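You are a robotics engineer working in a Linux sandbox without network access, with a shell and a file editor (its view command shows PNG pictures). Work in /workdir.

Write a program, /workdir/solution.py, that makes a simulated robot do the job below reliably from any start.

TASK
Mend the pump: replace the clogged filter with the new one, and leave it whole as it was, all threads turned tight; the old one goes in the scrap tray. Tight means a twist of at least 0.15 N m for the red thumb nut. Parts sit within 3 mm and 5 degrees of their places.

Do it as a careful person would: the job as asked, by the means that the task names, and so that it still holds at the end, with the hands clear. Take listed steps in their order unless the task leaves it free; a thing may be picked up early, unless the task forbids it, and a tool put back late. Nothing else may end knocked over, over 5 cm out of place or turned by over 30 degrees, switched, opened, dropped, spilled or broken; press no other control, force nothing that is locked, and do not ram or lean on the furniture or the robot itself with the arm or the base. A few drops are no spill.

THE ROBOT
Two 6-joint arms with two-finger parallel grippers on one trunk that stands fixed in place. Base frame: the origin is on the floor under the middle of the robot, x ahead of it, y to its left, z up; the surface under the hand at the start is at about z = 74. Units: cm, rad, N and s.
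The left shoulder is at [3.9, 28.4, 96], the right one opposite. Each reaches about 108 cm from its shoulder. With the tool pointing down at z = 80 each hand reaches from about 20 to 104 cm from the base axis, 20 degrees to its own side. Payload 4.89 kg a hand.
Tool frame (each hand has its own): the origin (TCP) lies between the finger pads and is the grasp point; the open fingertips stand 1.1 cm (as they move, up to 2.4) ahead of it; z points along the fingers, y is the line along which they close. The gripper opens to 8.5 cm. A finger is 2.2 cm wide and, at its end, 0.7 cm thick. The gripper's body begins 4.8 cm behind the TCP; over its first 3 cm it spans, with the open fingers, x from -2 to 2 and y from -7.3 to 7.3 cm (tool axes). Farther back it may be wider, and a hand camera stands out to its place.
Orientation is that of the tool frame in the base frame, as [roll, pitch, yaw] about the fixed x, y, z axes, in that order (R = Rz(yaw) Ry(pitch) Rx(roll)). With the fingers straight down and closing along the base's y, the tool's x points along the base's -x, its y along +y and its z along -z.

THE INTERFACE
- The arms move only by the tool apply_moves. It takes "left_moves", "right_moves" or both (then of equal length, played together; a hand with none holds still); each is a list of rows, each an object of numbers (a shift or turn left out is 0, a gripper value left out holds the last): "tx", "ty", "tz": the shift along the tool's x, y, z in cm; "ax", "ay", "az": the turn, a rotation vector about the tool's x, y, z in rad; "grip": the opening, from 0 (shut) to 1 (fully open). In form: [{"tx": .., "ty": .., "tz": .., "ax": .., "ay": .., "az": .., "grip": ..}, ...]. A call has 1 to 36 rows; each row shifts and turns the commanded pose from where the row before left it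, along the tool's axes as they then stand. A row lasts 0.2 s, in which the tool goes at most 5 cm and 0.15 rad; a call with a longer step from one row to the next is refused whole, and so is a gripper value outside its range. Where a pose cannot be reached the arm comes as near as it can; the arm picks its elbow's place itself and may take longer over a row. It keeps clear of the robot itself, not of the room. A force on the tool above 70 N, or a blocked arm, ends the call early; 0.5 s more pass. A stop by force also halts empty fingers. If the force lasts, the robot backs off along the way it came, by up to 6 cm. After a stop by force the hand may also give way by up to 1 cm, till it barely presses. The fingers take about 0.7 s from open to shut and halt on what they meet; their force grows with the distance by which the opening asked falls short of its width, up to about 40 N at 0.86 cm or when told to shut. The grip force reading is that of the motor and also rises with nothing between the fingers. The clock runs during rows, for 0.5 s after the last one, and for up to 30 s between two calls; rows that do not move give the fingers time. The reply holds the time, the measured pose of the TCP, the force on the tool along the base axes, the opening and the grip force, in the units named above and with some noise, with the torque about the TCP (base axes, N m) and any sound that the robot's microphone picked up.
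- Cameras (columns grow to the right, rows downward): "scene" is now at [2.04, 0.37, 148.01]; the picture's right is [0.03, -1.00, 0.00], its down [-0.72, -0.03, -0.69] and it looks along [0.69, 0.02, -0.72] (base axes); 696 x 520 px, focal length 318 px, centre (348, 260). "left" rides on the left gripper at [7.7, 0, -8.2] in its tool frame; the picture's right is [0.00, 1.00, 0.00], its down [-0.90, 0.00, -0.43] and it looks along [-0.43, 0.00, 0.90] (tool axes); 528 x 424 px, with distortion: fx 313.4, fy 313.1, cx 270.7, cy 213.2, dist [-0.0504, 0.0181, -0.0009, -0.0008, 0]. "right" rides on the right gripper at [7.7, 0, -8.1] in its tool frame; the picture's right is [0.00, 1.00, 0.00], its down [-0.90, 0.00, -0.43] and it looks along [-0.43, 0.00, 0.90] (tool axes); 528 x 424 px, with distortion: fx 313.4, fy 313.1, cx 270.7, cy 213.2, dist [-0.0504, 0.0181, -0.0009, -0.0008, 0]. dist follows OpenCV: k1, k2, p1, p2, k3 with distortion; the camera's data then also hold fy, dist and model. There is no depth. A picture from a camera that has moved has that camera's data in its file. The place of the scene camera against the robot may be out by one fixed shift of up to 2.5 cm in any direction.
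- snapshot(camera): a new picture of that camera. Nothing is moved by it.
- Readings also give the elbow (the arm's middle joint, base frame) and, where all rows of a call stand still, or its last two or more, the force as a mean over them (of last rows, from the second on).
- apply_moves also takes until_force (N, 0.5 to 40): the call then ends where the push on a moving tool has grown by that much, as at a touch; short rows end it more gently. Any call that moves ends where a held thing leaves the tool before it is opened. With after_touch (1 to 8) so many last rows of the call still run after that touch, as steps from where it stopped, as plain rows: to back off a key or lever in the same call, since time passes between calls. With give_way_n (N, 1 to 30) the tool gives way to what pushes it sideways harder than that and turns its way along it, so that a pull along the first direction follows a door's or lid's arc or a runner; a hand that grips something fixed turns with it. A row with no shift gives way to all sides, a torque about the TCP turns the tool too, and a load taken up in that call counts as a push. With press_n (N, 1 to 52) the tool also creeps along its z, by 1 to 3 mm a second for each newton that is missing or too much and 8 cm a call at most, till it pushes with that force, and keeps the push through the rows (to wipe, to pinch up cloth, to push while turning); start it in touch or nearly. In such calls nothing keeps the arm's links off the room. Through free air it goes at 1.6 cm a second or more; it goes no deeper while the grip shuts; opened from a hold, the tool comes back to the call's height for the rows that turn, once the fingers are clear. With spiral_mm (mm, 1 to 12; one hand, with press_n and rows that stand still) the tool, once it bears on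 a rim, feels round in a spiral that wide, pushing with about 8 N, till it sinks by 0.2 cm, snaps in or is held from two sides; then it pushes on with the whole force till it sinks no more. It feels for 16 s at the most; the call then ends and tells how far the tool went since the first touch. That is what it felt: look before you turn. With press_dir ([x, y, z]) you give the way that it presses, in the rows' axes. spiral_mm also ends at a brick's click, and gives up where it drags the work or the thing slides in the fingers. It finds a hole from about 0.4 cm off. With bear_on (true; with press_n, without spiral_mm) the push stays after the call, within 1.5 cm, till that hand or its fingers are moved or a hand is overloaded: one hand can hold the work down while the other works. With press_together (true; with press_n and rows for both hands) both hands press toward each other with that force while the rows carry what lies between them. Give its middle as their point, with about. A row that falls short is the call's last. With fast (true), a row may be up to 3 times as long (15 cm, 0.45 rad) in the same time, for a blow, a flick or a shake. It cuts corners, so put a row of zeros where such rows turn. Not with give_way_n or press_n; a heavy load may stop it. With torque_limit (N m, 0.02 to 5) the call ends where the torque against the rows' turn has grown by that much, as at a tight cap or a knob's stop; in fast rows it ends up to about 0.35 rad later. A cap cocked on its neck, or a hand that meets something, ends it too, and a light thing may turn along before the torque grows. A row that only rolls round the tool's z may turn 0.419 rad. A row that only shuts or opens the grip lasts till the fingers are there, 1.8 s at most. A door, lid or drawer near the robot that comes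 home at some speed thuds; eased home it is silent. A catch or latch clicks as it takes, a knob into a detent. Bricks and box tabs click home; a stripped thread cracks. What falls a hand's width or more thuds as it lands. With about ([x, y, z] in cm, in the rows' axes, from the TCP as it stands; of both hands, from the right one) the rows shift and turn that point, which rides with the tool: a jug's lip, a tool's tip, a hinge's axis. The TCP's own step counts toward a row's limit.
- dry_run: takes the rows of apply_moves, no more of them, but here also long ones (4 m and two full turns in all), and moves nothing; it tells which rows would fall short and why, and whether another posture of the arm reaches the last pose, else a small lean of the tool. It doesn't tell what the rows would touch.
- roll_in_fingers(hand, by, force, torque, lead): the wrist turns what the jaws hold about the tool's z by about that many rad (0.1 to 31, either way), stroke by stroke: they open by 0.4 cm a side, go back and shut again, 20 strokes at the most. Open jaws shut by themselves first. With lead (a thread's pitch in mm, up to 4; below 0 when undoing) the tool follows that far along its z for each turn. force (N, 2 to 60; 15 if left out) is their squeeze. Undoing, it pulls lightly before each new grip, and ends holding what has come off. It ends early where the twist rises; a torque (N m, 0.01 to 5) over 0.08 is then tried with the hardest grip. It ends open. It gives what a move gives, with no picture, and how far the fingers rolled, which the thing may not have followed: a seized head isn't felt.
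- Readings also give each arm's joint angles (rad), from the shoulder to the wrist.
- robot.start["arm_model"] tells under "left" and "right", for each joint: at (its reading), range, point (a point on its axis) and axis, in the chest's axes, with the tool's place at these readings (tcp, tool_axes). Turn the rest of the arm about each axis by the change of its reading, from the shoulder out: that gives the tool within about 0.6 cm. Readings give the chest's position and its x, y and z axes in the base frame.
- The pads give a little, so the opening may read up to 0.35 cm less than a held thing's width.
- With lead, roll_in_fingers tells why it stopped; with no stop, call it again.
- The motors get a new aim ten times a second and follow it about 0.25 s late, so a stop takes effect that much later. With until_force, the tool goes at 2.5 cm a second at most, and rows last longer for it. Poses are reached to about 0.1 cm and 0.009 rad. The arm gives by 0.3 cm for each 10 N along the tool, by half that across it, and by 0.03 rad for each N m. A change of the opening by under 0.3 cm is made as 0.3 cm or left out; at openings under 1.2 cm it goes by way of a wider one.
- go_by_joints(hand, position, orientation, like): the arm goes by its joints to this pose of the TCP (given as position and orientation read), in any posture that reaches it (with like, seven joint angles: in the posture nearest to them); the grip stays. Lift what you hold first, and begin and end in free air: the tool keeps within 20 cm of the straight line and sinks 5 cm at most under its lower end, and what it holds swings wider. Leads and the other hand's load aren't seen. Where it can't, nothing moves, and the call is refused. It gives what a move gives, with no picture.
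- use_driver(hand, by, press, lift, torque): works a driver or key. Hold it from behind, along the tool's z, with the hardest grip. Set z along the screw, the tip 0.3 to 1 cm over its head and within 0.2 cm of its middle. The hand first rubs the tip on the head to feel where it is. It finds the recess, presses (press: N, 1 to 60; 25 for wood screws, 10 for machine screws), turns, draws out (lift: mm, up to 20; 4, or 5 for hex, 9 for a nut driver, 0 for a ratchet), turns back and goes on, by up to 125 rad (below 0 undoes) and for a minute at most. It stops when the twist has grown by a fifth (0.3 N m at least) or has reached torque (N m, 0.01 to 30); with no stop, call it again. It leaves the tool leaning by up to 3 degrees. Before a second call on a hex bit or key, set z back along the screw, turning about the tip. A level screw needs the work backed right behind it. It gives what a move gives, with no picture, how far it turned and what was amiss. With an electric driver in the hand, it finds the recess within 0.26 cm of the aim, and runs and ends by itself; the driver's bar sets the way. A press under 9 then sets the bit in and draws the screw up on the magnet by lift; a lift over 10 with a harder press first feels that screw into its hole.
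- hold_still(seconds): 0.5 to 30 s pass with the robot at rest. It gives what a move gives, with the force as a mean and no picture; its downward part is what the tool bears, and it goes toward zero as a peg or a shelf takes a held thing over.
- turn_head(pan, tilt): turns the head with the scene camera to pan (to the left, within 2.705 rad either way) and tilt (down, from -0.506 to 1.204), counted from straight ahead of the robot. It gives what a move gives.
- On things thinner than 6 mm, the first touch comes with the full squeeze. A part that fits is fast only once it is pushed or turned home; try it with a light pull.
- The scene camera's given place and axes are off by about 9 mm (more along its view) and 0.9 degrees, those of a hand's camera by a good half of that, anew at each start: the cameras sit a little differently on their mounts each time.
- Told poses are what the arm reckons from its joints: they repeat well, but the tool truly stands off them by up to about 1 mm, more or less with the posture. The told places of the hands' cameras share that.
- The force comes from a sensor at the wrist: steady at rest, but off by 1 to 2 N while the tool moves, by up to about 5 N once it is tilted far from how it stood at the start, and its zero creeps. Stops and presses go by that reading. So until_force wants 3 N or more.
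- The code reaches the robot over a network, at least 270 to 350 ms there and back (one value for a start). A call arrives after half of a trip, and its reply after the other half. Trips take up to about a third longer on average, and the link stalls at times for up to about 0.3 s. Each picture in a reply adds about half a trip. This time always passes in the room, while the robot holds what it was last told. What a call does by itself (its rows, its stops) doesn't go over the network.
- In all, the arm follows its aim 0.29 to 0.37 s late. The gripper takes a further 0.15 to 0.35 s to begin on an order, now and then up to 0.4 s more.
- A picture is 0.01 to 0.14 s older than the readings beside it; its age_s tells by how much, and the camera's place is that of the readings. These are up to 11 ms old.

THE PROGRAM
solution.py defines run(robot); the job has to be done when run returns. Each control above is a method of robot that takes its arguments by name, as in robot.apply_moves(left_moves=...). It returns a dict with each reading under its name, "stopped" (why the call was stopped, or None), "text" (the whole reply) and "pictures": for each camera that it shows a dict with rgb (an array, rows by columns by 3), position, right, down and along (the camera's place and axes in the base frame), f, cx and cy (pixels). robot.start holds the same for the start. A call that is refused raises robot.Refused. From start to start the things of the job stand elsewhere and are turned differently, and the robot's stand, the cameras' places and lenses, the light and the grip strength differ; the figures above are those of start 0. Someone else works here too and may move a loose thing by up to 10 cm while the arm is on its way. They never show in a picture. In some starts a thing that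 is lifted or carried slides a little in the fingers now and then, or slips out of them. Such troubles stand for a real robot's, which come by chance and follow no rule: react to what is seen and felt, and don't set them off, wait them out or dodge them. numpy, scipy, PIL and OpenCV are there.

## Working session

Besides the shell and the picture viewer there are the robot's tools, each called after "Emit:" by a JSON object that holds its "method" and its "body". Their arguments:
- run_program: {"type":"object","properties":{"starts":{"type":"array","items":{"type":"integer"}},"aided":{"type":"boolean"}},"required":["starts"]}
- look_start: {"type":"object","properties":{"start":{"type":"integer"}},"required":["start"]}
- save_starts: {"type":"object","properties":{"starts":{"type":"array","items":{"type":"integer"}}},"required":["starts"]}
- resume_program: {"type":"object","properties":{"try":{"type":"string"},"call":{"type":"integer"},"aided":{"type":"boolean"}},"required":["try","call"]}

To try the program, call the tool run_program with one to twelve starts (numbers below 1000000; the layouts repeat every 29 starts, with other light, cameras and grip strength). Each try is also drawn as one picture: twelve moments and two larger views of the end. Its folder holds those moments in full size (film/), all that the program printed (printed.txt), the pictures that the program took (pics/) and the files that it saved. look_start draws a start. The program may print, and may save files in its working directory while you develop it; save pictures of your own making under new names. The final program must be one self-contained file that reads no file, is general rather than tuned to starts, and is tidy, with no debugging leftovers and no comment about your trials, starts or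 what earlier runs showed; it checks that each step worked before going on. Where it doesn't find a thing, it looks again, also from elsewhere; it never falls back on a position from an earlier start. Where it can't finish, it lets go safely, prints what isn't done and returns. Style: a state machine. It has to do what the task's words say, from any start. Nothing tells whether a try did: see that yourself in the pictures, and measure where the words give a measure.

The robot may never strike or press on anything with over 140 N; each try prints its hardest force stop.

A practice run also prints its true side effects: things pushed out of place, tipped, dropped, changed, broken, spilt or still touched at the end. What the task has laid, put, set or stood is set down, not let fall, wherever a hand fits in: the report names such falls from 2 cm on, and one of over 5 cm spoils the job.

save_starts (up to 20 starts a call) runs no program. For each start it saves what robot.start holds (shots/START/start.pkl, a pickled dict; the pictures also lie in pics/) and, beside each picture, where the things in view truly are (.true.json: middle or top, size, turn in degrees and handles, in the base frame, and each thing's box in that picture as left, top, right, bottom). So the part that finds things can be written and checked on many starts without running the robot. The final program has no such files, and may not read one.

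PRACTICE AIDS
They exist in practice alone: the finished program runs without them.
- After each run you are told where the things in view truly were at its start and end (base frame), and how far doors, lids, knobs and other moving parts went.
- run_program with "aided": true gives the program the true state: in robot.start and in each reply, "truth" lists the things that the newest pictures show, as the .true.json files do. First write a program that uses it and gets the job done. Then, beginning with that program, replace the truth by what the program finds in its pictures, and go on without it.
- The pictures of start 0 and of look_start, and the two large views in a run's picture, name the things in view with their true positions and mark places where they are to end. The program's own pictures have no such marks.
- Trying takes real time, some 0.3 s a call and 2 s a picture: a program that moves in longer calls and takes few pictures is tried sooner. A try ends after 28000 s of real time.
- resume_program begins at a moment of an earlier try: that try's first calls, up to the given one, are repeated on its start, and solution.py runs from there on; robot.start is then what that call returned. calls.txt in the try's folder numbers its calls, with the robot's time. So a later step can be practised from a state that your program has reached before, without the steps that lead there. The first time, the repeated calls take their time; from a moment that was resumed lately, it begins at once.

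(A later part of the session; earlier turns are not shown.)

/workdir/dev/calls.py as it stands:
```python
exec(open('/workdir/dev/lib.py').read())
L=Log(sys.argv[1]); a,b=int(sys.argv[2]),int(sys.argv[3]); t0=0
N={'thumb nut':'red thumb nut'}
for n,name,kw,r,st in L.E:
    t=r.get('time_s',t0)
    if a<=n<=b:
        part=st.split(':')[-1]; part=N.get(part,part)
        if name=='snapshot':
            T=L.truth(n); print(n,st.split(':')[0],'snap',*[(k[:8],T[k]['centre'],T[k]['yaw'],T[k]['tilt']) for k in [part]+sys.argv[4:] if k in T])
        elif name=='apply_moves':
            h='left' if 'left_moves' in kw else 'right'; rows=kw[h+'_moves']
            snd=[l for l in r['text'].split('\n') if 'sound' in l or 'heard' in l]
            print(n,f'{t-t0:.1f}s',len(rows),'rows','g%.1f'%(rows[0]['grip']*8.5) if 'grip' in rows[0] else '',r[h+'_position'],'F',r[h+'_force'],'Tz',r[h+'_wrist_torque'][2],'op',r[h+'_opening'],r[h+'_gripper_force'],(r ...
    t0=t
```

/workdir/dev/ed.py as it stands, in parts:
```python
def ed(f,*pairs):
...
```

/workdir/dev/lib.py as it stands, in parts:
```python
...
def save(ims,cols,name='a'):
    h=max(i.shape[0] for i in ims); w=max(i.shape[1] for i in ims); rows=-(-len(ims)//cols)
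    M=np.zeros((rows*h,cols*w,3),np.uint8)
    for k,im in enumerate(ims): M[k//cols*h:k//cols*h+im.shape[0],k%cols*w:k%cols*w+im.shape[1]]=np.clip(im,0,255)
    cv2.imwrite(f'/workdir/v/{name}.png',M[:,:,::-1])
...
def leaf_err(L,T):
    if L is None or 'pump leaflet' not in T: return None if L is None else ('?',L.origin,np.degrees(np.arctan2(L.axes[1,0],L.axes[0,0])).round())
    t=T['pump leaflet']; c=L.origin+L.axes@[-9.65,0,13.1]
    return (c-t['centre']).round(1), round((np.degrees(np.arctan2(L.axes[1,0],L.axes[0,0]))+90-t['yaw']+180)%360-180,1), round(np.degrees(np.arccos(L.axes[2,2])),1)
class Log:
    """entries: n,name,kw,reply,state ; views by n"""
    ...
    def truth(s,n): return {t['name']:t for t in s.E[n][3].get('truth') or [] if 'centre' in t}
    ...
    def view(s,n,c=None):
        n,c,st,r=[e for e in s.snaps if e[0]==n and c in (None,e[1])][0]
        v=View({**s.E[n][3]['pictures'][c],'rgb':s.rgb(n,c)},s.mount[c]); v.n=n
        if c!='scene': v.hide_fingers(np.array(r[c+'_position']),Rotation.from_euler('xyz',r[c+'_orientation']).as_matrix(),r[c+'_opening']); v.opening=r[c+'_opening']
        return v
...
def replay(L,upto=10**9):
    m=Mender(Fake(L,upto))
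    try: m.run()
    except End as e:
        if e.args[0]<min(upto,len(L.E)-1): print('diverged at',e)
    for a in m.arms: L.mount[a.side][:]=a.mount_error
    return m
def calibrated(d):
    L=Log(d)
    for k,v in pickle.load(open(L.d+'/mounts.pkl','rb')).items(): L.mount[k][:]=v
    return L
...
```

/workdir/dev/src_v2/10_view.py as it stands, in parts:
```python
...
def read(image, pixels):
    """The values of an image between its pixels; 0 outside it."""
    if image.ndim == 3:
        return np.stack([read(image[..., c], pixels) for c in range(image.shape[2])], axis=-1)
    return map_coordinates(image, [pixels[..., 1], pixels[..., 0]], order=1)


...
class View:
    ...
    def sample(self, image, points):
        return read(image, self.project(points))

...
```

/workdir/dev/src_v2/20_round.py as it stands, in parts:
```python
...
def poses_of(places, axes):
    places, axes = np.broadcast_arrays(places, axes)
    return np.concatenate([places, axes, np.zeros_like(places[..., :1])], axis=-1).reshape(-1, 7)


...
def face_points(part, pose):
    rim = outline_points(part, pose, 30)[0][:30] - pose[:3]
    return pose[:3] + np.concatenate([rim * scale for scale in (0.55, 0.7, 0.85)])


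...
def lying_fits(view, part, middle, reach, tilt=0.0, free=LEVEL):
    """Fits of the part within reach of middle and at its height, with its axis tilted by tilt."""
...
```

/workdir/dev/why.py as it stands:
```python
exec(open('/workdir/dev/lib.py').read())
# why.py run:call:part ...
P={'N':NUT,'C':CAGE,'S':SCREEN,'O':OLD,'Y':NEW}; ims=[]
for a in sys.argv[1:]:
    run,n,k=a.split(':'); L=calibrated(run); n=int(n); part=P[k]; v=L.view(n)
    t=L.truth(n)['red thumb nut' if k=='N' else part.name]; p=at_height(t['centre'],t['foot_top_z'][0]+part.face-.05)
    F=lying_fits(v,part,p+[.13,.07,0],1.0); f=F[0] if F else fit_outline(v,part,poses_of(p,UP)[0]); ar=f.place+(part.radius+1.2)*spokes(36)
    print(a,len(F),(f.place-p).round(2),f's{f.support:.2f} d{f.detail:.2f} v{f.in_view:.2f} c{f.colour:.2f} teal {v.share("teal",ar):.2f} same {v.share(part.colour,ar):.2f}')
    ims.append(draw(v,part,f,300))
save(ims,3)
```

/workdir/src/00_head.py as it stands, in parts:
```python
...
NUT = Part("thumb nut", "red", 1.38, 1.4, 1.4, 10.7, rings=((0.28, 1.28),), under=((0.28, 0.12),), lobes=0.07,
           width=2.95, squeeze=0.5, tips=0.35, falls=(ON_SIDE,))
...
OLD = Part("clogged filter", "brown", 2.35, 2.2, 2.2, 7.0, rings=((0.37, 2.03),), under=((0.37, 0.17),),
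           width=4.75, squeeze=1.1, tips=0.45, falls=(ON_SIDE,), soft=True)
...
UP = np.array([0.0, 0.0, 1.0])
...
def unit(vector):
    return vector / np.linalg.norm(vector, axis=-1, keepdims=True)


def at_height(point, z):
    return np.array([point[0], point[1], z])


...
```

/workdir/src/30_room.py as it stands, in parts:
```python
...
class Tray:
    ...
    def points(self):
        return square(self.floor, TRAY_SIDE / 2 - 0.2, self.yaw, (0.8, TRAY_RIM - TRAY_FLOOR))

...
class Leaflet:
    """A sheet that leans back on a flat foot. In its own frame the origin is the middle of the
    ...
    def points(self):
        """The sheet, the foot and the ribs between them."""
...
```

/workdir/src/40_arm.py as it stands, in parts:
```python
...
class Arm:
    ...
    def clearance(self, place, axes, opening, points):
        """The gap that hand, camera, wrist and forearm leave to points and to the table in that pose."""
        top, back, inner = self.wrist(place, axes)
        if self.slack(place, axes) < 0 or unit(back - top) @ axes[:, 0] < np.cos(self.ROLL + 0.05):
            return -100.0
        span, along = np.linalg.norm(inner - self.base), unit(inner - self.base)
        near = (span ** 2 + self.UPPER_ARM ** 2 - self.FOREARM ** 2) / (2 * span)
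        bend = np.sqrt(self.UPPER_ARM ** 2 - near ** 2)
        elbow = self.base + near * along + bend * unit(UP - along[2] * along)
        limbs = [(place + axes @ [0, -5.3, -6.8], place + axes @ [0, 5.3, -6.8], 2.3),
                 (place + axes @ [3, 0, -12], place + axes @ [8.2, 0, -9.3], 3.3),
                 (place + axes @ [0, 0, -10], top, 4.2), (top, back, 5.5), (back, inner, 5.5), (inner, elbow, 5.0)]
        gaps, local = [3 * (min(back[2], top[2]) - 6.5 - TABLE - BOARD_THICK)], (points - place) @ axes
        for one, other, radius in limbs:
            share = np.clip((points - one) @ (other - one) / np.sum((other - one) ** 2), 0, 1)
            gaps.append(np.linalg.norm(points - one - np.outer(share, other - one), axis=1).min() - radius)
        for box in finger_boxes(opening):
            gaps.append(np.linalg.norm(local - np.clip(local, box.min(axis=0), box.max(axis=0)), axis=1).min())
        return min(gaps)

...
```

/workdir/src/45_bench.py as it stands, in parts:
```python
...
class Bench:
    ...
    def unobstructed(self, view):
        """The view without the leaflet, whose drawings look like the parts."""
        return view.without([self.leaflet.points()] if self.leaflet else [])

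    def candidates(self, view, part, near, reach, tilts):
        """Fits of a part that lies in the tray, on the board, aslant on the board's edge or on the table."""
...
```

View /workdir/v/a.png

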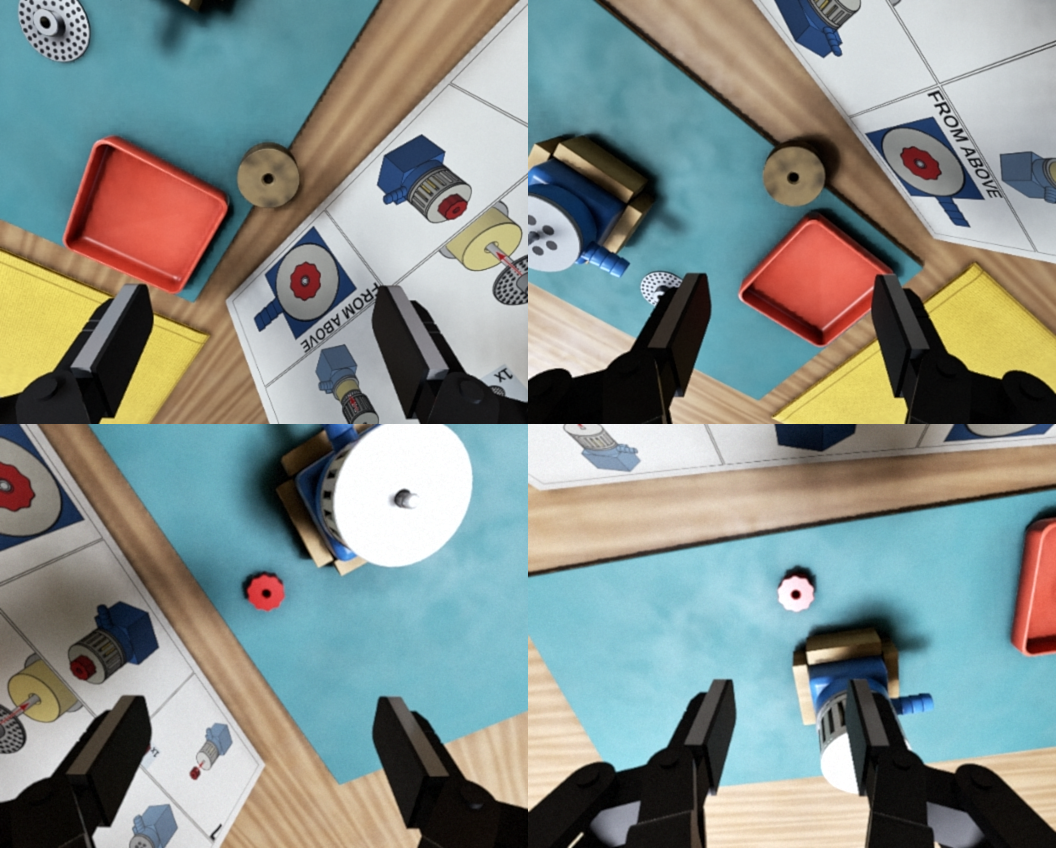

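```bash
cd /workdir && OMP_NUM_THREADS=1 python3 dev/why.py 022_start18:160:O 022_start23:356:N; cat > /tmp/a.py <<'E'
exec(open('/workdir/dev/lib.py').read())
for run,n,part,p in (('022_start18',160,OLD,[57.46,4.78,77.04]),('022_start23',356,NUT,[61.69,-10.24,76.26])):
    L=calibrated(run); v=L.view(n); c=v.sample(v.rgb,face_points(part,poses_of(np.array(p),UP)[0])); print(np.percentile(c,[10,50,90],axis=0))
    print(np.percentile(cv2.cvtColor(c[None]/255,cv2.COLOR_RGB2HSV)[0],[10,50,90],axis=0))
E
OMP_NUM_THREADS=1 python3 /tmp/a.py; awk '/DROP clogged/{f=1} f' runs/022_start24/trace.txt | sed -n '16,70p' | cut -c1-260
```

```text
022_start18:160:O 1 [-0.06 -0.02  0.  ] s0.91 d0.77 v1.00 c1.00 teal 0.50 same 0.44
022_start23:356:N 2 [ 0.03 -0.03  0.  ] s0.86 d0.47 v1.00 c0.42 teal 1.00 same 0.00
[[116.972 100.827  77.406]
 [135.595 116.599  86.993]
 [150.635 131.144  98.002]]
[[35.424  0.329  0.459]
 [36.954  0.35   0.532]
 [38.713  0.361  0.591]]
[[252.677 221.618 230.656]
 [254.583 238.936 247.897]
 [255.    252.551 255.   ]]
[[297.77    0.008   0.991]
 [324.815   0.06    0.999]
 [342.556   0.125   1.   ]]
#170 321s    leads (view,clogged filter) -> ((0.79,[69.9  18.33 77.02]),(0.48,[69.16 18.68 77.02]),(0.44,[69.12 17.95 77.02]),(0.92,[69.49 19.01 75.92]),(0.65,[63.24 28.76 75.92]),(0.50,[71.74 36.51 75.92]))
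#172 330s    sightings (view,clogged filter,[69.49 19.01 75.92],5.00,(0.00,1.57)) -> (<[68.42 18.48 77.02] s0.63 d0.5 v1.00 c0.64>,<[70.47 17.58 77.17][ 0.92 -0.4   0.  ] s1.00 d0.0 v1.00 c0.99>,<[68.45 18.46 77.17][-0.92  0.4   0.  ] s1.00 d0.0 v1.00 c1.00>,<
#172 330s    look_closely (clogged filter,[69.49 19.01 75.92]) -> True
#172 330s == choose:clogged filter
#172 330s == fetch:clogged filter
#172 330s    approach (clogged filter,[70.47 17.58 77.17  0.92 -0.4   0.    0.  ]) -> (left,grasp yaw-0.41 tilt-0.35 lie0.0 gap0.6)
#176 342s    sightings (view,clogged filter,[70.47 17.58 77.17],5.00,(0.00,1.57)) -> (<[69.24 18.14 77.02] s0.62 d0.5 v1.00 c0.97>,<[68.46 18.48 77.17][-0.92  0.39  0.  ] s0.93 d0.1 v1.00 c1.00>,<[70.48 17.62 77.17][ 0.92 -0.39  0.  ] s0.93 d0.1 v1.00 c1.00>)
#176 342s == fetch:clogged filter
#176 342s    approach (clogged filter,[68.46 18.48 77.17 -0.92  0.39  0.    0.  ]) -> (left,grasp yaw-0.40 tilt-0.35 lie0.0 gap0.6)
#178 346s    sightings (view,clogged filter,[68.46 18.48 77.17],5.00,(0.00,1.57)) -> (<[68.48 18.49 77.17][-0.92  0.39  0.  ] s0.91 d0.2 v1.00 c1.00>,<[70.5  17.63 77.17][ 0.92 -0.39  0.  ] s0.91 d0.2 v1.00 c1.00>)
#181 355s    feel_down (78.47) -> False [69.02 18.25 78.47]
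#185 362s    close_on (4.75) -> True
#185 362s == carry:clogged filter
#188 366s == park:clogged filter
#188 366s    free_spot (1.20,0.00) -> ([75.49 18.01 74.82],0.78)
#191 374s    park raised Blocked('stopped in row 13 (left hand): the arm was blocked (upper arm on something outside); the commanded pose is now the measured one')
#191 374s == back_off:clogged filter
#192 376s == carry:clogged filter
#195 380s == park:clogged filter
#195 380s    free_spot (1.20,0.00) -> ([75.49 18.01 74.82],0.79)
#198 386s    park raised Blocked('stopped in row 12 (left hand): the arm was blocked (upper arm on something outside); the commanded pose is now the measured one')
#198 386s == back_off:clogged filter
#199 388s == carry:clogged filter
#200 390s    carry raised Blocked('stopped in row 1 (left hand): the arm was blocked (upper arm on something outside); the commanded pose is now the measured one')
#200 390s == back_off:clogged filter
#202 395s == carry:clogged filter
#203 395s == park:clogged filter
#203 395s    free_spot (1.20,0.00) -> ([75.49 18.01 74.82],0.79)
#206 401s    park raised Blocked('stopped in row 12 (left hand): the arm was blocked (upper arm on something outside); the commanded pose is now the measured one')
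#206 401s == back_off:clogged filter
#207 403s == carry:clogged filter
#210 408s == park:clogged filter
#210 408s    free_spot (1.20,0.00) -> ([75.49 18.01 74.82],0.80)
#213 414s    park raised Blocked('stopped in row 12 (left hand): the arm was blocked (upper arm on something outside); the commanded pose is now the measured one')
#213 414s == back_off:clogged filter
#214 415s == carry:clogged filter
#215 416s    carry raised Blocked('stopped in row 1 (left hand): the arm was blocked (upper arm on something outside); the commanded pose is now the measured one')
#215 416s == back_off:clogged filter
#216 417s == carry:clogged filter
#217 418s    carry raised Blocked('stopped in row 1 (left hand): the arm was blocked (upper arm on something outside); the commanded pose is now the measured one')
#217 418s == back_off:clogged filter
#218 419s == carry:clogged filter
#219 421s    carry raised Blocked('stopped in row 1 (left hand): the arm was blocked (upper arm on something outside); the commanded pose is now the measured one')
#219 421s == back_off:clogged filter
#220 422s == carry:clogged filter
#221 424s    carry raised Blocked('stopped in row 1 (left hand): the arm was blocked (upper arm on something outside); the commanded pose is now the measured one')
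#221 424s == back_off:clogged filter
#222 425s == carry:clogged filter
#223 426s    carry raised Blocked('stopped in row 1 (left hand): the arm was blocked (upper arm on something outside); the commanded pose is now the measured one')
#223 426s == back_off:clogged filter
#224 427s == carry:clogged filter
#225 428s    carry raised Blocked('stopped in row 1 (left hand): the arm was blocked (upper arm on something outside); the commanded pose is now the measured one')
#225 428s == back_off:clogged filter
#226 430s == carry:clogged filter
#227 431s    carry raised Blocked('stopped in row 1 (left hand): the arm was blocked (upper arm on something outside); the commanded pose is now the measured one')
```

```bash
cd /workdir; python3 dev/calls.py 022_start24 188 192 | cut -c1-400; cat > /tmp/a.py <<'E'
exec(open('/workdir/dev/lib.py').read())
L=calibrated('022_start24')
for n in (189,190,191,198):
    r=L.E[n][3]
    if 'left_position' in r: print(n,r['left_position'],r['left_orientation'],r['left_elbow'],r['left_joint angles'],r['left_force'])
print({k:(v['centre'],v.get('size'),v.get('yaw')) for k,v in L.T.items()})
print(L.E[0][3]['arm_model']['left'], L.E[0][3]['chest position'])
E
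OMP_NUM_THREADS=1 python3 /tmp/a.py; ls runs/022_start24 runs/022_start24/film; cat src/30_room.py
```

```text
188 carry snap ('clogged ', [69.0, 18.2, 90.4], -136.0, 70)
189 2.9s 5 rows  [75.52, 18.02, 91.75] F [-0.2, -0.7, -0.5] Tz -0.01 op 3.81 3.8 
190 park snap ('clogged ', [75.6, 18.0, 90.4], -68.0, 70)
191 4.9s 13 rows  [76.0, 19.04, 86.62] F [-1.4, 0.0, 0.5] Tz 0.03 op 3.81 4.6 in row 13 (left hand): the arm was blocked (upper arm 
192 2.2s 1 rows  [75.64, 19.11, 88.45] F [-1.4, 0.1, 0.2] Tz 0.05 op 3.81 3.8 in row 1 (left hand): the arm was blocked (upper arm o
189 [75.52, 18.02, 91.75] [3.14, 0.0, -2.356] [31.3, 37.5, 129.9] [0.15, 0.649, 0.0, 1.285, 1.934, 1.573, 0.935] [-0.2, -0.7, -0.5]
191 [76.0, 19.04, 86.62] [-3.131, -1.133, -2.363] [46.3, 44.1, 109.19] [-0.07, 1.255, 0.0, 0.414, 0.654, 0.932, 0.351] [-1.4, 0.0, 0.5]
198 [76.55, 18.97, 85.28] [-3.137, -1.136, -2.355] [46.89, 44.21, 107.28] [-0.07, 1.302, 0.0, 0.354, 0.639, 0.929, 0.353] [-1.9, 0.0, 0.5]
{'intake plate': ([70.5, 8.0, 81.5], [6.0, 5.8, 0.8], 90.0), 'new filter': ([68.8, -1.1, 76.0], [4.8, 4.7, 2.2], -144.0), 'strainer cage': ([70.5, 8.0, 83.7], [5.9, 5.8, 3.7], 90.0), 'red thumb nut': ([70.5, 8.0, 86.3], [3.0, 2.9, 1.4], 90.0), 'clogged filter': ([70.5, 8.0, 83.0], [4.8, 4.7, 2.2], 90.0), 'pump leaflet': ([41.2, 12.2, 87.3], [42.0, 19.3, 26.5], 83.0), 'scrap tray': ([64.5, 28.5, 76.0], [11.0, 11.0, 2.2], 90.0), 'pump head': ([70.5, 9.4, 80.8], [9.1, 6.2, 11.8], 90.0), 'pump board': ([70.5, 8.0, 75.8], [56.0, 27.0, 3.7], 90.0), 'yellow t-shirt': ([70.0, 63.1, 74.2], None, None), 'clothes tray': ([39.4, -2.2, 57.2], [29.0, 25.0, 2.5], 90.0), 'metal screen': ([70.6, 8.0, 84.7], [4.8, 4.7, 1.1], 91.0)}
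{'at': [0.01798, -0.00209, 0.00017, 1.91096, 1.90834, 1.57027, 0.01815], 'range': [[-2.96706, 2.96706], [-1.65806, 1.95477], [0.0, 0.0], [0.03491, 2.86234], [-1.15192, 4.76475], [-2.96706, 2.96706], [-3.05433, 3.05433]], 'point': [[6.0, 42.0, 0.0], [5.75, 28.2, 0.0], [5.75, 28.2, 0.0], [5.9, 41.3, 42.5], [42.88, 40.63, 29.5], [42.65, 27.94, 29.5], [52.64, 27.75, 19.49]], 'axis': [[0.0, 0.0, -1.0], [0.0181, 0.9998, 0.0], [0.0, 0.0, 0.0], [0.0181, 0.9998, 0.0], [-0.0181, -0.9998, 0.0], [0.9998, -0.0181, -0.0005], [0.0005, 0.0005, 1.0]], 'slides': [False, False, False, False, False, False, False], 'tcp': [52.63, 27.74, 5.29], 'tool_axes': [[-1.0, -0.0001, 0.0005], [-0.0001, 1.0, -0.0005], [-0.0005, -0.0005, -1.0]]} [0.0, -0.02, 95.99]
runs/022_start24:
aims.txt
calls.txt
film
film.png
log.pkl
mounts.pkl
pics
printed.txt
solution.py
trace.txt

runs/022_start24/film:
00_0s.png
01_19s.png
02_50s.png
03_76s.png
04_103s.png
05_130s.png
06_177s.png
07_220s.png
08_276s.png
09_351s.png
10_462s.png
11_548s.png
# ---------------------------------------------------------------- finding the tray and the leaflet

@dataclass
class Tray:
    floor: np.ndarray     # the middle of its floor
    yaw: float

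    def points(self):
        return square(self.floor, TRAY_SIDE / 2 - 0.2, self.yaw, (0.8, TRAY_RIM - TRAY_FLOOR))

    def holds(self, place, radius):
        return max(abs((place - self.floor) @ turned(self.yaw * UP))[:2]) < TRAY_SIDE / 2 - radius


def find_tray(views, middle, reach):
    """The red square within reach of middle, a place on the board, or None."""
    cell, half = 0.3, TRAY_SIDE / 2
    grid = level_grid(middle + 0.6 * TRAY_RIM * UP, reach + 2 * half, cell)
    shown = sum(view.shows(grid).astype(np.float32) for view in views)
    red = sum(view.coloured("red", grid) for view in views) / np.maximum(shown, 1)
    shown = np.minimum(shown, 1)
    best, best_score = None, 0.0
    for yaw in np.arange(0, np.pi / 2, np.pi / 30):
        out = abs(level_grid(np.zeros(3), 2 * half, cell) @ turned(yaw * UP)).max(axis=-1)
        inside, around = (band.astype(np.float32) / band.sum() for band in (out < half, abs(out - half - 1) < 0.8))
        red_in, shown_in, red_around = (cv2.filter2D(image, -1, kernel)
                                        for image, kernel in ((red, inside), (shown, inside), (red, around)))
        score = (2 * red_in - shown_in - red_around) * (red_in > 0.4) * (red_in > 0.6 * shown_in) * (red_around < 0.3)
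        score *= np.linalg.norm((grid - middle)[..., :2], axis=-1) < reach
        if score.max() > best_score:
            place = grid[np.unravel_index(score.argmax(), score.shape)]
            best, best_score = Tray(at_height(place, middle[2] + TRAY_FLOOR), yaw), score.max()
    return best


class Leaflet:
    """A sheet that leans back on a flat foot. In its own frame the origin is the middle of the
    sheet's lower edge, and x points the way that the sheet faces."""
    HALF_WIDTH, FOOT, TOP = 21.0, np.array([-19.3, 0.0, 0.0]), np.array([-15.1, 0.0, 26.4])

    def __init__(self, values, table):
        """values: x, y, the turn, and two small leans for when it has been stood on something."""
        self.axes = turned(values[2] * UP) @ turned([values[3], values[4], 0.0])
        self.origin = np.array([values[0], values[1], 0.0])
        self.origin[2] = table + 0.15 - self.panel(self.FOOT, [0, 1], [-1, 1])[:, 2].min()

    def panel(self, end, shares, sides):
        """Points of the sheet (end is TOP) or the foot (FOOT), at shares of its length and half width."""
        local = np.outer(shares, end)[:, None] + np.outer(sides, [0.0, self.HALF_WIDTH, 0.0])
        return self.origin + local.reshape(-1, 3) @ self.axes.T

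    def points(self):
        """The sheet, the foot and the ribs between them."""
        sides = np.linspace(-1, 1, 43)
        ribs = [self.panel(self.FOOT + share * (0.8 * self.TOP - self.FOOT), [0.6, 0.8, 1], [-0.6, 0.6])
                for share in np.linspace(0, 1, 12)]
        return np.concatenate([self.panel(self.TOP, np.linspace(0, 1, 31), sides),
                               self.panel(self.FOOT, np.linspace(0, 1, 20), sides), *ribs])


def leaflet_guesses(views, papers, pump, table):
    """For each way that it may face, where a leaflet turned toward the pump covers the most paper."""
    cell, shares = 1.5, (0.02, 0.15, 0.3, 0.5, 0.7, 0.95)
    grid = level_grid(at_height(pump, table), 75, cell)
    layers = [sum(view.sample(paper, grid + share * Leaflet.TOP[2] * UP) for view, paper in zip(views, papers))
              for share in shares]
    guesses = []
    for facing in spokes(72):
        yaw = np.arctan2(facing[1], facing[0])
        ahead, aside, _ = np.moveaxis(level_grid(np.zeros(3), 30, cell) @ turned(yaw * UP), -1, 0)

        def along(layer, distance):
            band = (abs(aside) < Leaflet.HALF_WIDTH) & (abs(ahead - distance) < 1)
            return cv2.filter2D(layer, -1, band.astype(np.float32) / band.sum())

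        score = sum(along(layer, share * Leaflet.TOP[0] - 0.5) for layer, share in zip(layers, shares))
        score += 3 * (along(layers[0], -1.5) - along(layers[0], 1.5))
        score[(np.linalg.norm((grid - pump)[..., :2], axis=-1) > 48) | ((pump - grid) @ facing < 4)] = -np.inf
        guesses.append((score.max(), *grid[np.unravel_index(score.argmax(), score.shape)][:2], yaw, 0.0, 0.0))
    peaks = [guess for k, guess in enumerate(guesses) if guess == max((guesses * 3)[k + 68:k + 77])]
    return [np.array(guess[1:]) for guess in sorted(peaks, reverse=True)[:4]]


def find_leaflet(views, pump, table):
    """The leaflet near the pump, found as the one large colourless thing on the table, or None."""
    knowns = [view.clear * (1 - view.mask("dark") * (view.tool is not None)) for view in views]
    papers = [np.clip((0.2 - view.mask("vivid")) / 0.15, -1, 1) * known * (1.0 if view.tool else 0.4)
              for view, known in zip(views, knowns)]
    scale = np.array([1, 1, 0.05, 0.04, 0.04])

    def mismatch(scaled, gap):
        """Low where paper lies just inside the leaflet's edges and something else just outside."""
        leaflet, along, sides = Leaflet(scaled * scale, table), np.linspace(0.03, 0.97, 24), np.linspace(-1, 1, 40)
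        lines = []
        for step in np.array([-1, -0.35, 1, 0.35]) * gap:
            ends = np.array([-1, 1]) * (1 + step / Leaflet.HALF_WIDTH)
            lines.append(np.concatenate([
                leaflet.panel(Leaflet.TOP, along, ends), leaflet.panel(Leaflet.FOOT, along[::2], ends),
                leaflet.panel(Leaflet.TOP, [0, 1], sides) + np.repeat([leaflet.axes[:, 0], UP], 40, axis=0) * step,
                leaflet.panel(Leaflet.FOOT, [1], sides[::2]) - leaflet.axes[:, 0] * step]))
        total = 6 * abs(scaled[3:]).sum()
        for view, paper, known in zip(views, papers, knowns):
            pixels = view.project(np.reshape(lines, (2, -1, 3)))
            inside, outside = read(paper, pixels)
            total += ((outside - inside) * read(known, pixels).min(axis=0)).sum()
        return total

    def refine(scaled, gaps):
        for gap in gaps:
            options = {"initial_simplex": scaled + np.eye(6, 5) * gap, "xatol": 0.1 * gap, "fatol": 1, "maxfev": 150}
            scaled = minimize(mismatch, scaled, (gap,), method="Nelder-Mead", options=options).x
        return scaled

    rough = [refine(guess / scale, (3.0, 1.5)) for guess in leaflet_guesses(views, papers, pump, table)]
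    best = refine(min(rough, key=lambda scaled: mismatch(scaled, 1.5)), (0.7, 0.3))
    return Leaflet(best * scale, table) if mismatch(best, 1.0) < -60 else None
```

```bash
cd /workdir && sed -n '90,140p' dev/lib.py; cat dev/t9.py; cat dev/ed.py; cat > /tmp/a.py <<'E'
exec(open('/workdir/dev/lib.py').read())
L=calibrated('022_start24')
t=L.T['pump leaflet']; yaw=np.radians(t['yaw']-90); o=np.array(t['centre'])+9.7*np.array([np.cos(yaw),np.sin(yaw),0])
P=Leaflet([o[0],o[1],yaw,0,0],74).points()
for n in (189,191,198):
    r=L.E[n][3]; e=np.array(r['left_elbow']); b=np.array([6,42,96.]); left=np.cross(UP,unit(at_height(e-b,0)))
    one,other=e-13.1*left,b-13.8*left
    sh=np.clip((P-one)@(other-one)/np.sum((other-one)**2),0,1); d=np.linalg.norm(P-one-np.outer(sh,other-one),axis=1); print(n,d.min(),P[d.argmin()],sh[d.argmin()])
for n in range(186,215):
    t=L.truth(n).get('pump leaflet')
    if t: print(n,t['centre'],t['yaw'])
E
OMP_NUM_THREADS=1 python3 /tmp/a.py
```

```text
    for k,v in pickle.load(open(L.d+'/mounts.pkl','rb')).items(): L.mount[k][:]=v
    return L
class _Board:
    def __init__(s,c): s.c=c
    def coloured(s,col,g): d=abs(g-s.c); return ((d[...,0]<13.5)&(d[...,1]<28)).astype(np.float32)
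def synthetic(s):
    d,T=shot(s); R=type('R',(),{'start':d}); m=Mender(R); b=m.bench
    p=next((T[k] for k in ('strainer cage','red thumb nut','pump board','intake plate') if k in T)); b.pump=at_height(p['centre'],74.9); b.overhead=[_Board(b.pump)]
    if 'scrap tray' in T: b.tray=Tray(at_height(T['scrap tray']['centre'],75.3),0.0)
    for q in glob.glob(f'/workdir/runs/01[13]_start{s}'): T={**Log(q).T,**T}
    if 'pump leaflet' in T: t=T['pump leaflet']; y=np.radians(t['yaw']-90); o=np.array(t['centre'][:2])+9.65*np.array([np.cos(y),np.sin(y)]); b.leaflet=Leaflet([*o,y,0,0],74)
    if 'new filter' in T: b.loose[NEW]=poses_of(np.array(T['new filter']['centre'])+1.1*UP,UP)[0]
    mid=b.pump+0.5*(b.pump-b.tray.floor) if b.tray else b.pump; m.main=m.arm=max(m.arms,key=lambda a:a.slack(mid))
    return m,T
exec(open('/workdir/dev/lib.py').read())
from multiprocessing import Pool
def one(d):
    L=Log(d); V=[L.view(n,c) for n,c,st,_ in L.snaps if n and c!='scene'][:6] if '011' in d else [L.view(n,c) for n,c,st,_ in L.snaps if st.startswith('gauge')][:6]
    if len(V)<6: return '-'
    t=np.array(L.T['strainer cage']['centre'])+[0,0,1.85]; top=t+[1,.5,0]
    for k in (3,6):
        top=calibrate(V[:k],top)
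        if top is None: return d[-11:]+f' None{k}'
    return d[-2:]+str((top-t).round(2))
if __name__=='__main__': print(*Pool(2).map(one,sum([sorted(glob.glob(f'/workdir/runs/{a}')) for a in sys.argv[1:]],[])))
def ed(f,*pairs):
    import glob
    p=glob.glob(f'/workdir/src/{f}*')[0] if not f.startswith('/') else f; s=open(p).read()
    for a,b in zip(pairs[::2],pairs[1::2]):
        if isinstance(a,tuple):
            i=s.index(a[0]); j=s.index(a[1],i); assert s.count(a[0])==1,a; s=s[:i]+b+s[j:]
        else:
            assert s.count(a)==1,(s.count(a),a); s=s.replace(a,b)
    open(p,'w').write(s)
189 24.27674681329062 [ 37.181  23.776 100.55 ] 0.4331342269049954
191 5.413960970519778 [ 37.912  29.731 100.55 ] 0.2677475569580114
198 3.957436994321597 [ 38.034  30.724 100.55 ] 0.2592072106821367
186 [41.2, 12.2, 87.3] 83.0
187 [41.2, 12.2, 87.3] 83.0
188 [41.2, 12.2, 87.3] 83.0
189 [41.2, 12.2, 87.3] 83.0
190 [41.2, 12.2, 87.3] 83.0
191 [41.4, 12.2, 87.3] 82.0
192 [41.8, 12.3, 87.3] 82.0
193 [41.8, 12.3, 87.3] 82.0
194 [41.9, 12.3, 87.3] 81.0
195 [41.9, 12.3, 87.3] 81.0
196 [41.9, 12.3, 87.3] 81.0
197 [41.9, 12.3, 87.3] 81.0
198 [42.0, 12.3, 87.3] 81.0
199 [42.1, 12.3, 87.3] 81.0
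200 [42.4, 12.4, 87.3] 80.0
201 [42.3, 12.4, 87.3] 80.0
202 [42.3, 12.4, 87.3] 80.0
203 [42.3, 12.4, 87.3] 80.0
204 [42.3, 12.4, 87.3] 80.0
205 [42.3, 12.4, 87.3] 80.0
206 [42.2, 12.4, 87.3] 80.0
207 [42.4, 12.5, 87.3] 80.0
208 [42.4, 12.5, 87.3] 80.0
209 [42.3, 12.6, 87.3] 80.0
210 [42.3, 12.6, 87.3] 80.0
211 [42.3, 12.6, 87.3] 80.0
212 [42.3, 12.6, 87.3] 80.0
213 [42.4, 12.6, 87.3] 80.0
214 [42.3, 12.6, 87.3] 80.0
```

```bash
cd /workdir && cp -r src dev/src_v3 && python3 - <<'E'
exec(open('dev/ed.py').read())
ed('40',"""        limbs = [(place + axes @ [0, -5.3, -6.8], place + axes @ [0, 5.3, -6.8], 2.3),
                 (place + axes @ [3, 0, -12], place + axes @ [8.2, 0, -9.3], 3.3),
                 (place + axes @ [0, 0, -10], top, 4.2), (top, back, 5.5), (back, inner, 5.5), (inner, elbow, 5.0)]
""","""        limbs = [(place + axes @ [0, -5.3, -6.8], place + axes @ [0, 5.3, -6.8], 2.3),
                 (place + axes @ [3, 0, -12], place + axes @ [8.2, 0, -9.3], 3.3),
                 (place + axes @ [0, 0, -10], top, 4.2), (top, back, 5.5), (back, inner, 5.5), (inner, elbow, 5.0),
                 (elbow, elbow + back - inner, 6.0), (elbow + back - inner, self.base + back - inner, 6.0)]
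""",'The gap that hand, camera, wrist and forearm leave','The gap that hand, camera, wrist and arm leave')
E
cat > /tmp/a.py <<'E'
exec(open('/workdir/dev/lib.py').read())
for d in sorted(glob.glob('/workdir/runs/01[3-7]_*')+glob.glob('/workdir/runs/022_*')):
    try: L=Log(d)
    except Exception: continue
    if 'pump leaflet' not in L.T: continue
    t=L.T['pump leaflet']; yaw=np.radians(t['yaw']-90); o=np.array(t['centre'])+9.7*np.array([np.cos(yaw),np.sin(yaw),0])
    P=Leaflet([o[0],o[1],yaw,0,0],74).points(); best=(99,)
    for n,name,kw,r,st in L.E:
        if 'left_elbow' not in r or name!='apply_moves': continue
        side,s=('left',1) if 'left_moves' in kw else ('right',-1)
        e=np.array(r[side+'_elbow']); b=np.array([6,42*s,96.]); left=s*np.cross(UP,unit(at_height(np.array(r[side+'_position'])-b,0)))
        one,other=e-13.1*left,b-13.8*left
        sh=np.clip((P-one)@(other-one)/np.sum((other-one)**2),0,1); dd=np.linalg.norm(P-one-np.outer(sh,other-one),axis=1).min()
        best=min(best,(round(dd,1),st))
    if best[0]<14: print(d[-12:],best)
E
OMP_NUM_THREADS=1 python3 /tmp/a.py
```

```text
s/013_start1 (np.float64(13.0), 'park:thumb nut')
s/013_start2 (np.float64(12.7), 'park:metal screen')
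/015_start26 (np.float64(12.7), 'fetch:metal screen')
/016_start30 (np.float64(9.2), 'sabotage:thumb nut')
/016_start40 (np.float64(4.7), 'back_off:metal screen')
/016_start41 (np.float64(10.5), 'fetch:strainer cage')
/017_start11 (np.float64(12.2), 'fetch:metal screen')
/017_start13 (np.float64(12.6), 'fetch:strainer cage')
/017_start14 (np.float64(12.4), 'fetch:thumb nut')
/022_start19 (np.float64(13.9), 'search:strainer cage')
/022_start24 (np.float64(4.1), 'back_off:clogged filter')
```

```bash
cd /workdir && cat > /tmp/a.py <<'E'
exec(open('/workdir/dev/lib.py').read())
L=calibrated('022_start18'); m=replay(L,30); b=m.bench
print(leaf_err(b.leaflet,L.T)); v=L.view(160); u=b.unobstructed(v); p=np.array([57.46,4.78,77.04])
print([ (f.place,f.support,f.detail,f.in_view) for f in lying_fits(u,OLD,p,5)])
print([ (f.place,f.support,f.detail,f.in_view) for f in lying_fits(v,OLD,p,5)])
print(list(b.candidates(u,OLD,p,5,(0.,))))
save([u.rgb*(0.5+0.5*u.clear[...,None])],1)
E
OMP_NUM_THREADS=1 python3 /tmp/a.py
```

```text
(array([0.7, 0.1, 0.6]), np.float64(0.7), np.float64(2.5))
[]
[(array([57.439,  4.777, 77.04 ]), np.float64(0.9125), np.float64(0.7666666666666667), np.float64(1.0))]
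[]
```

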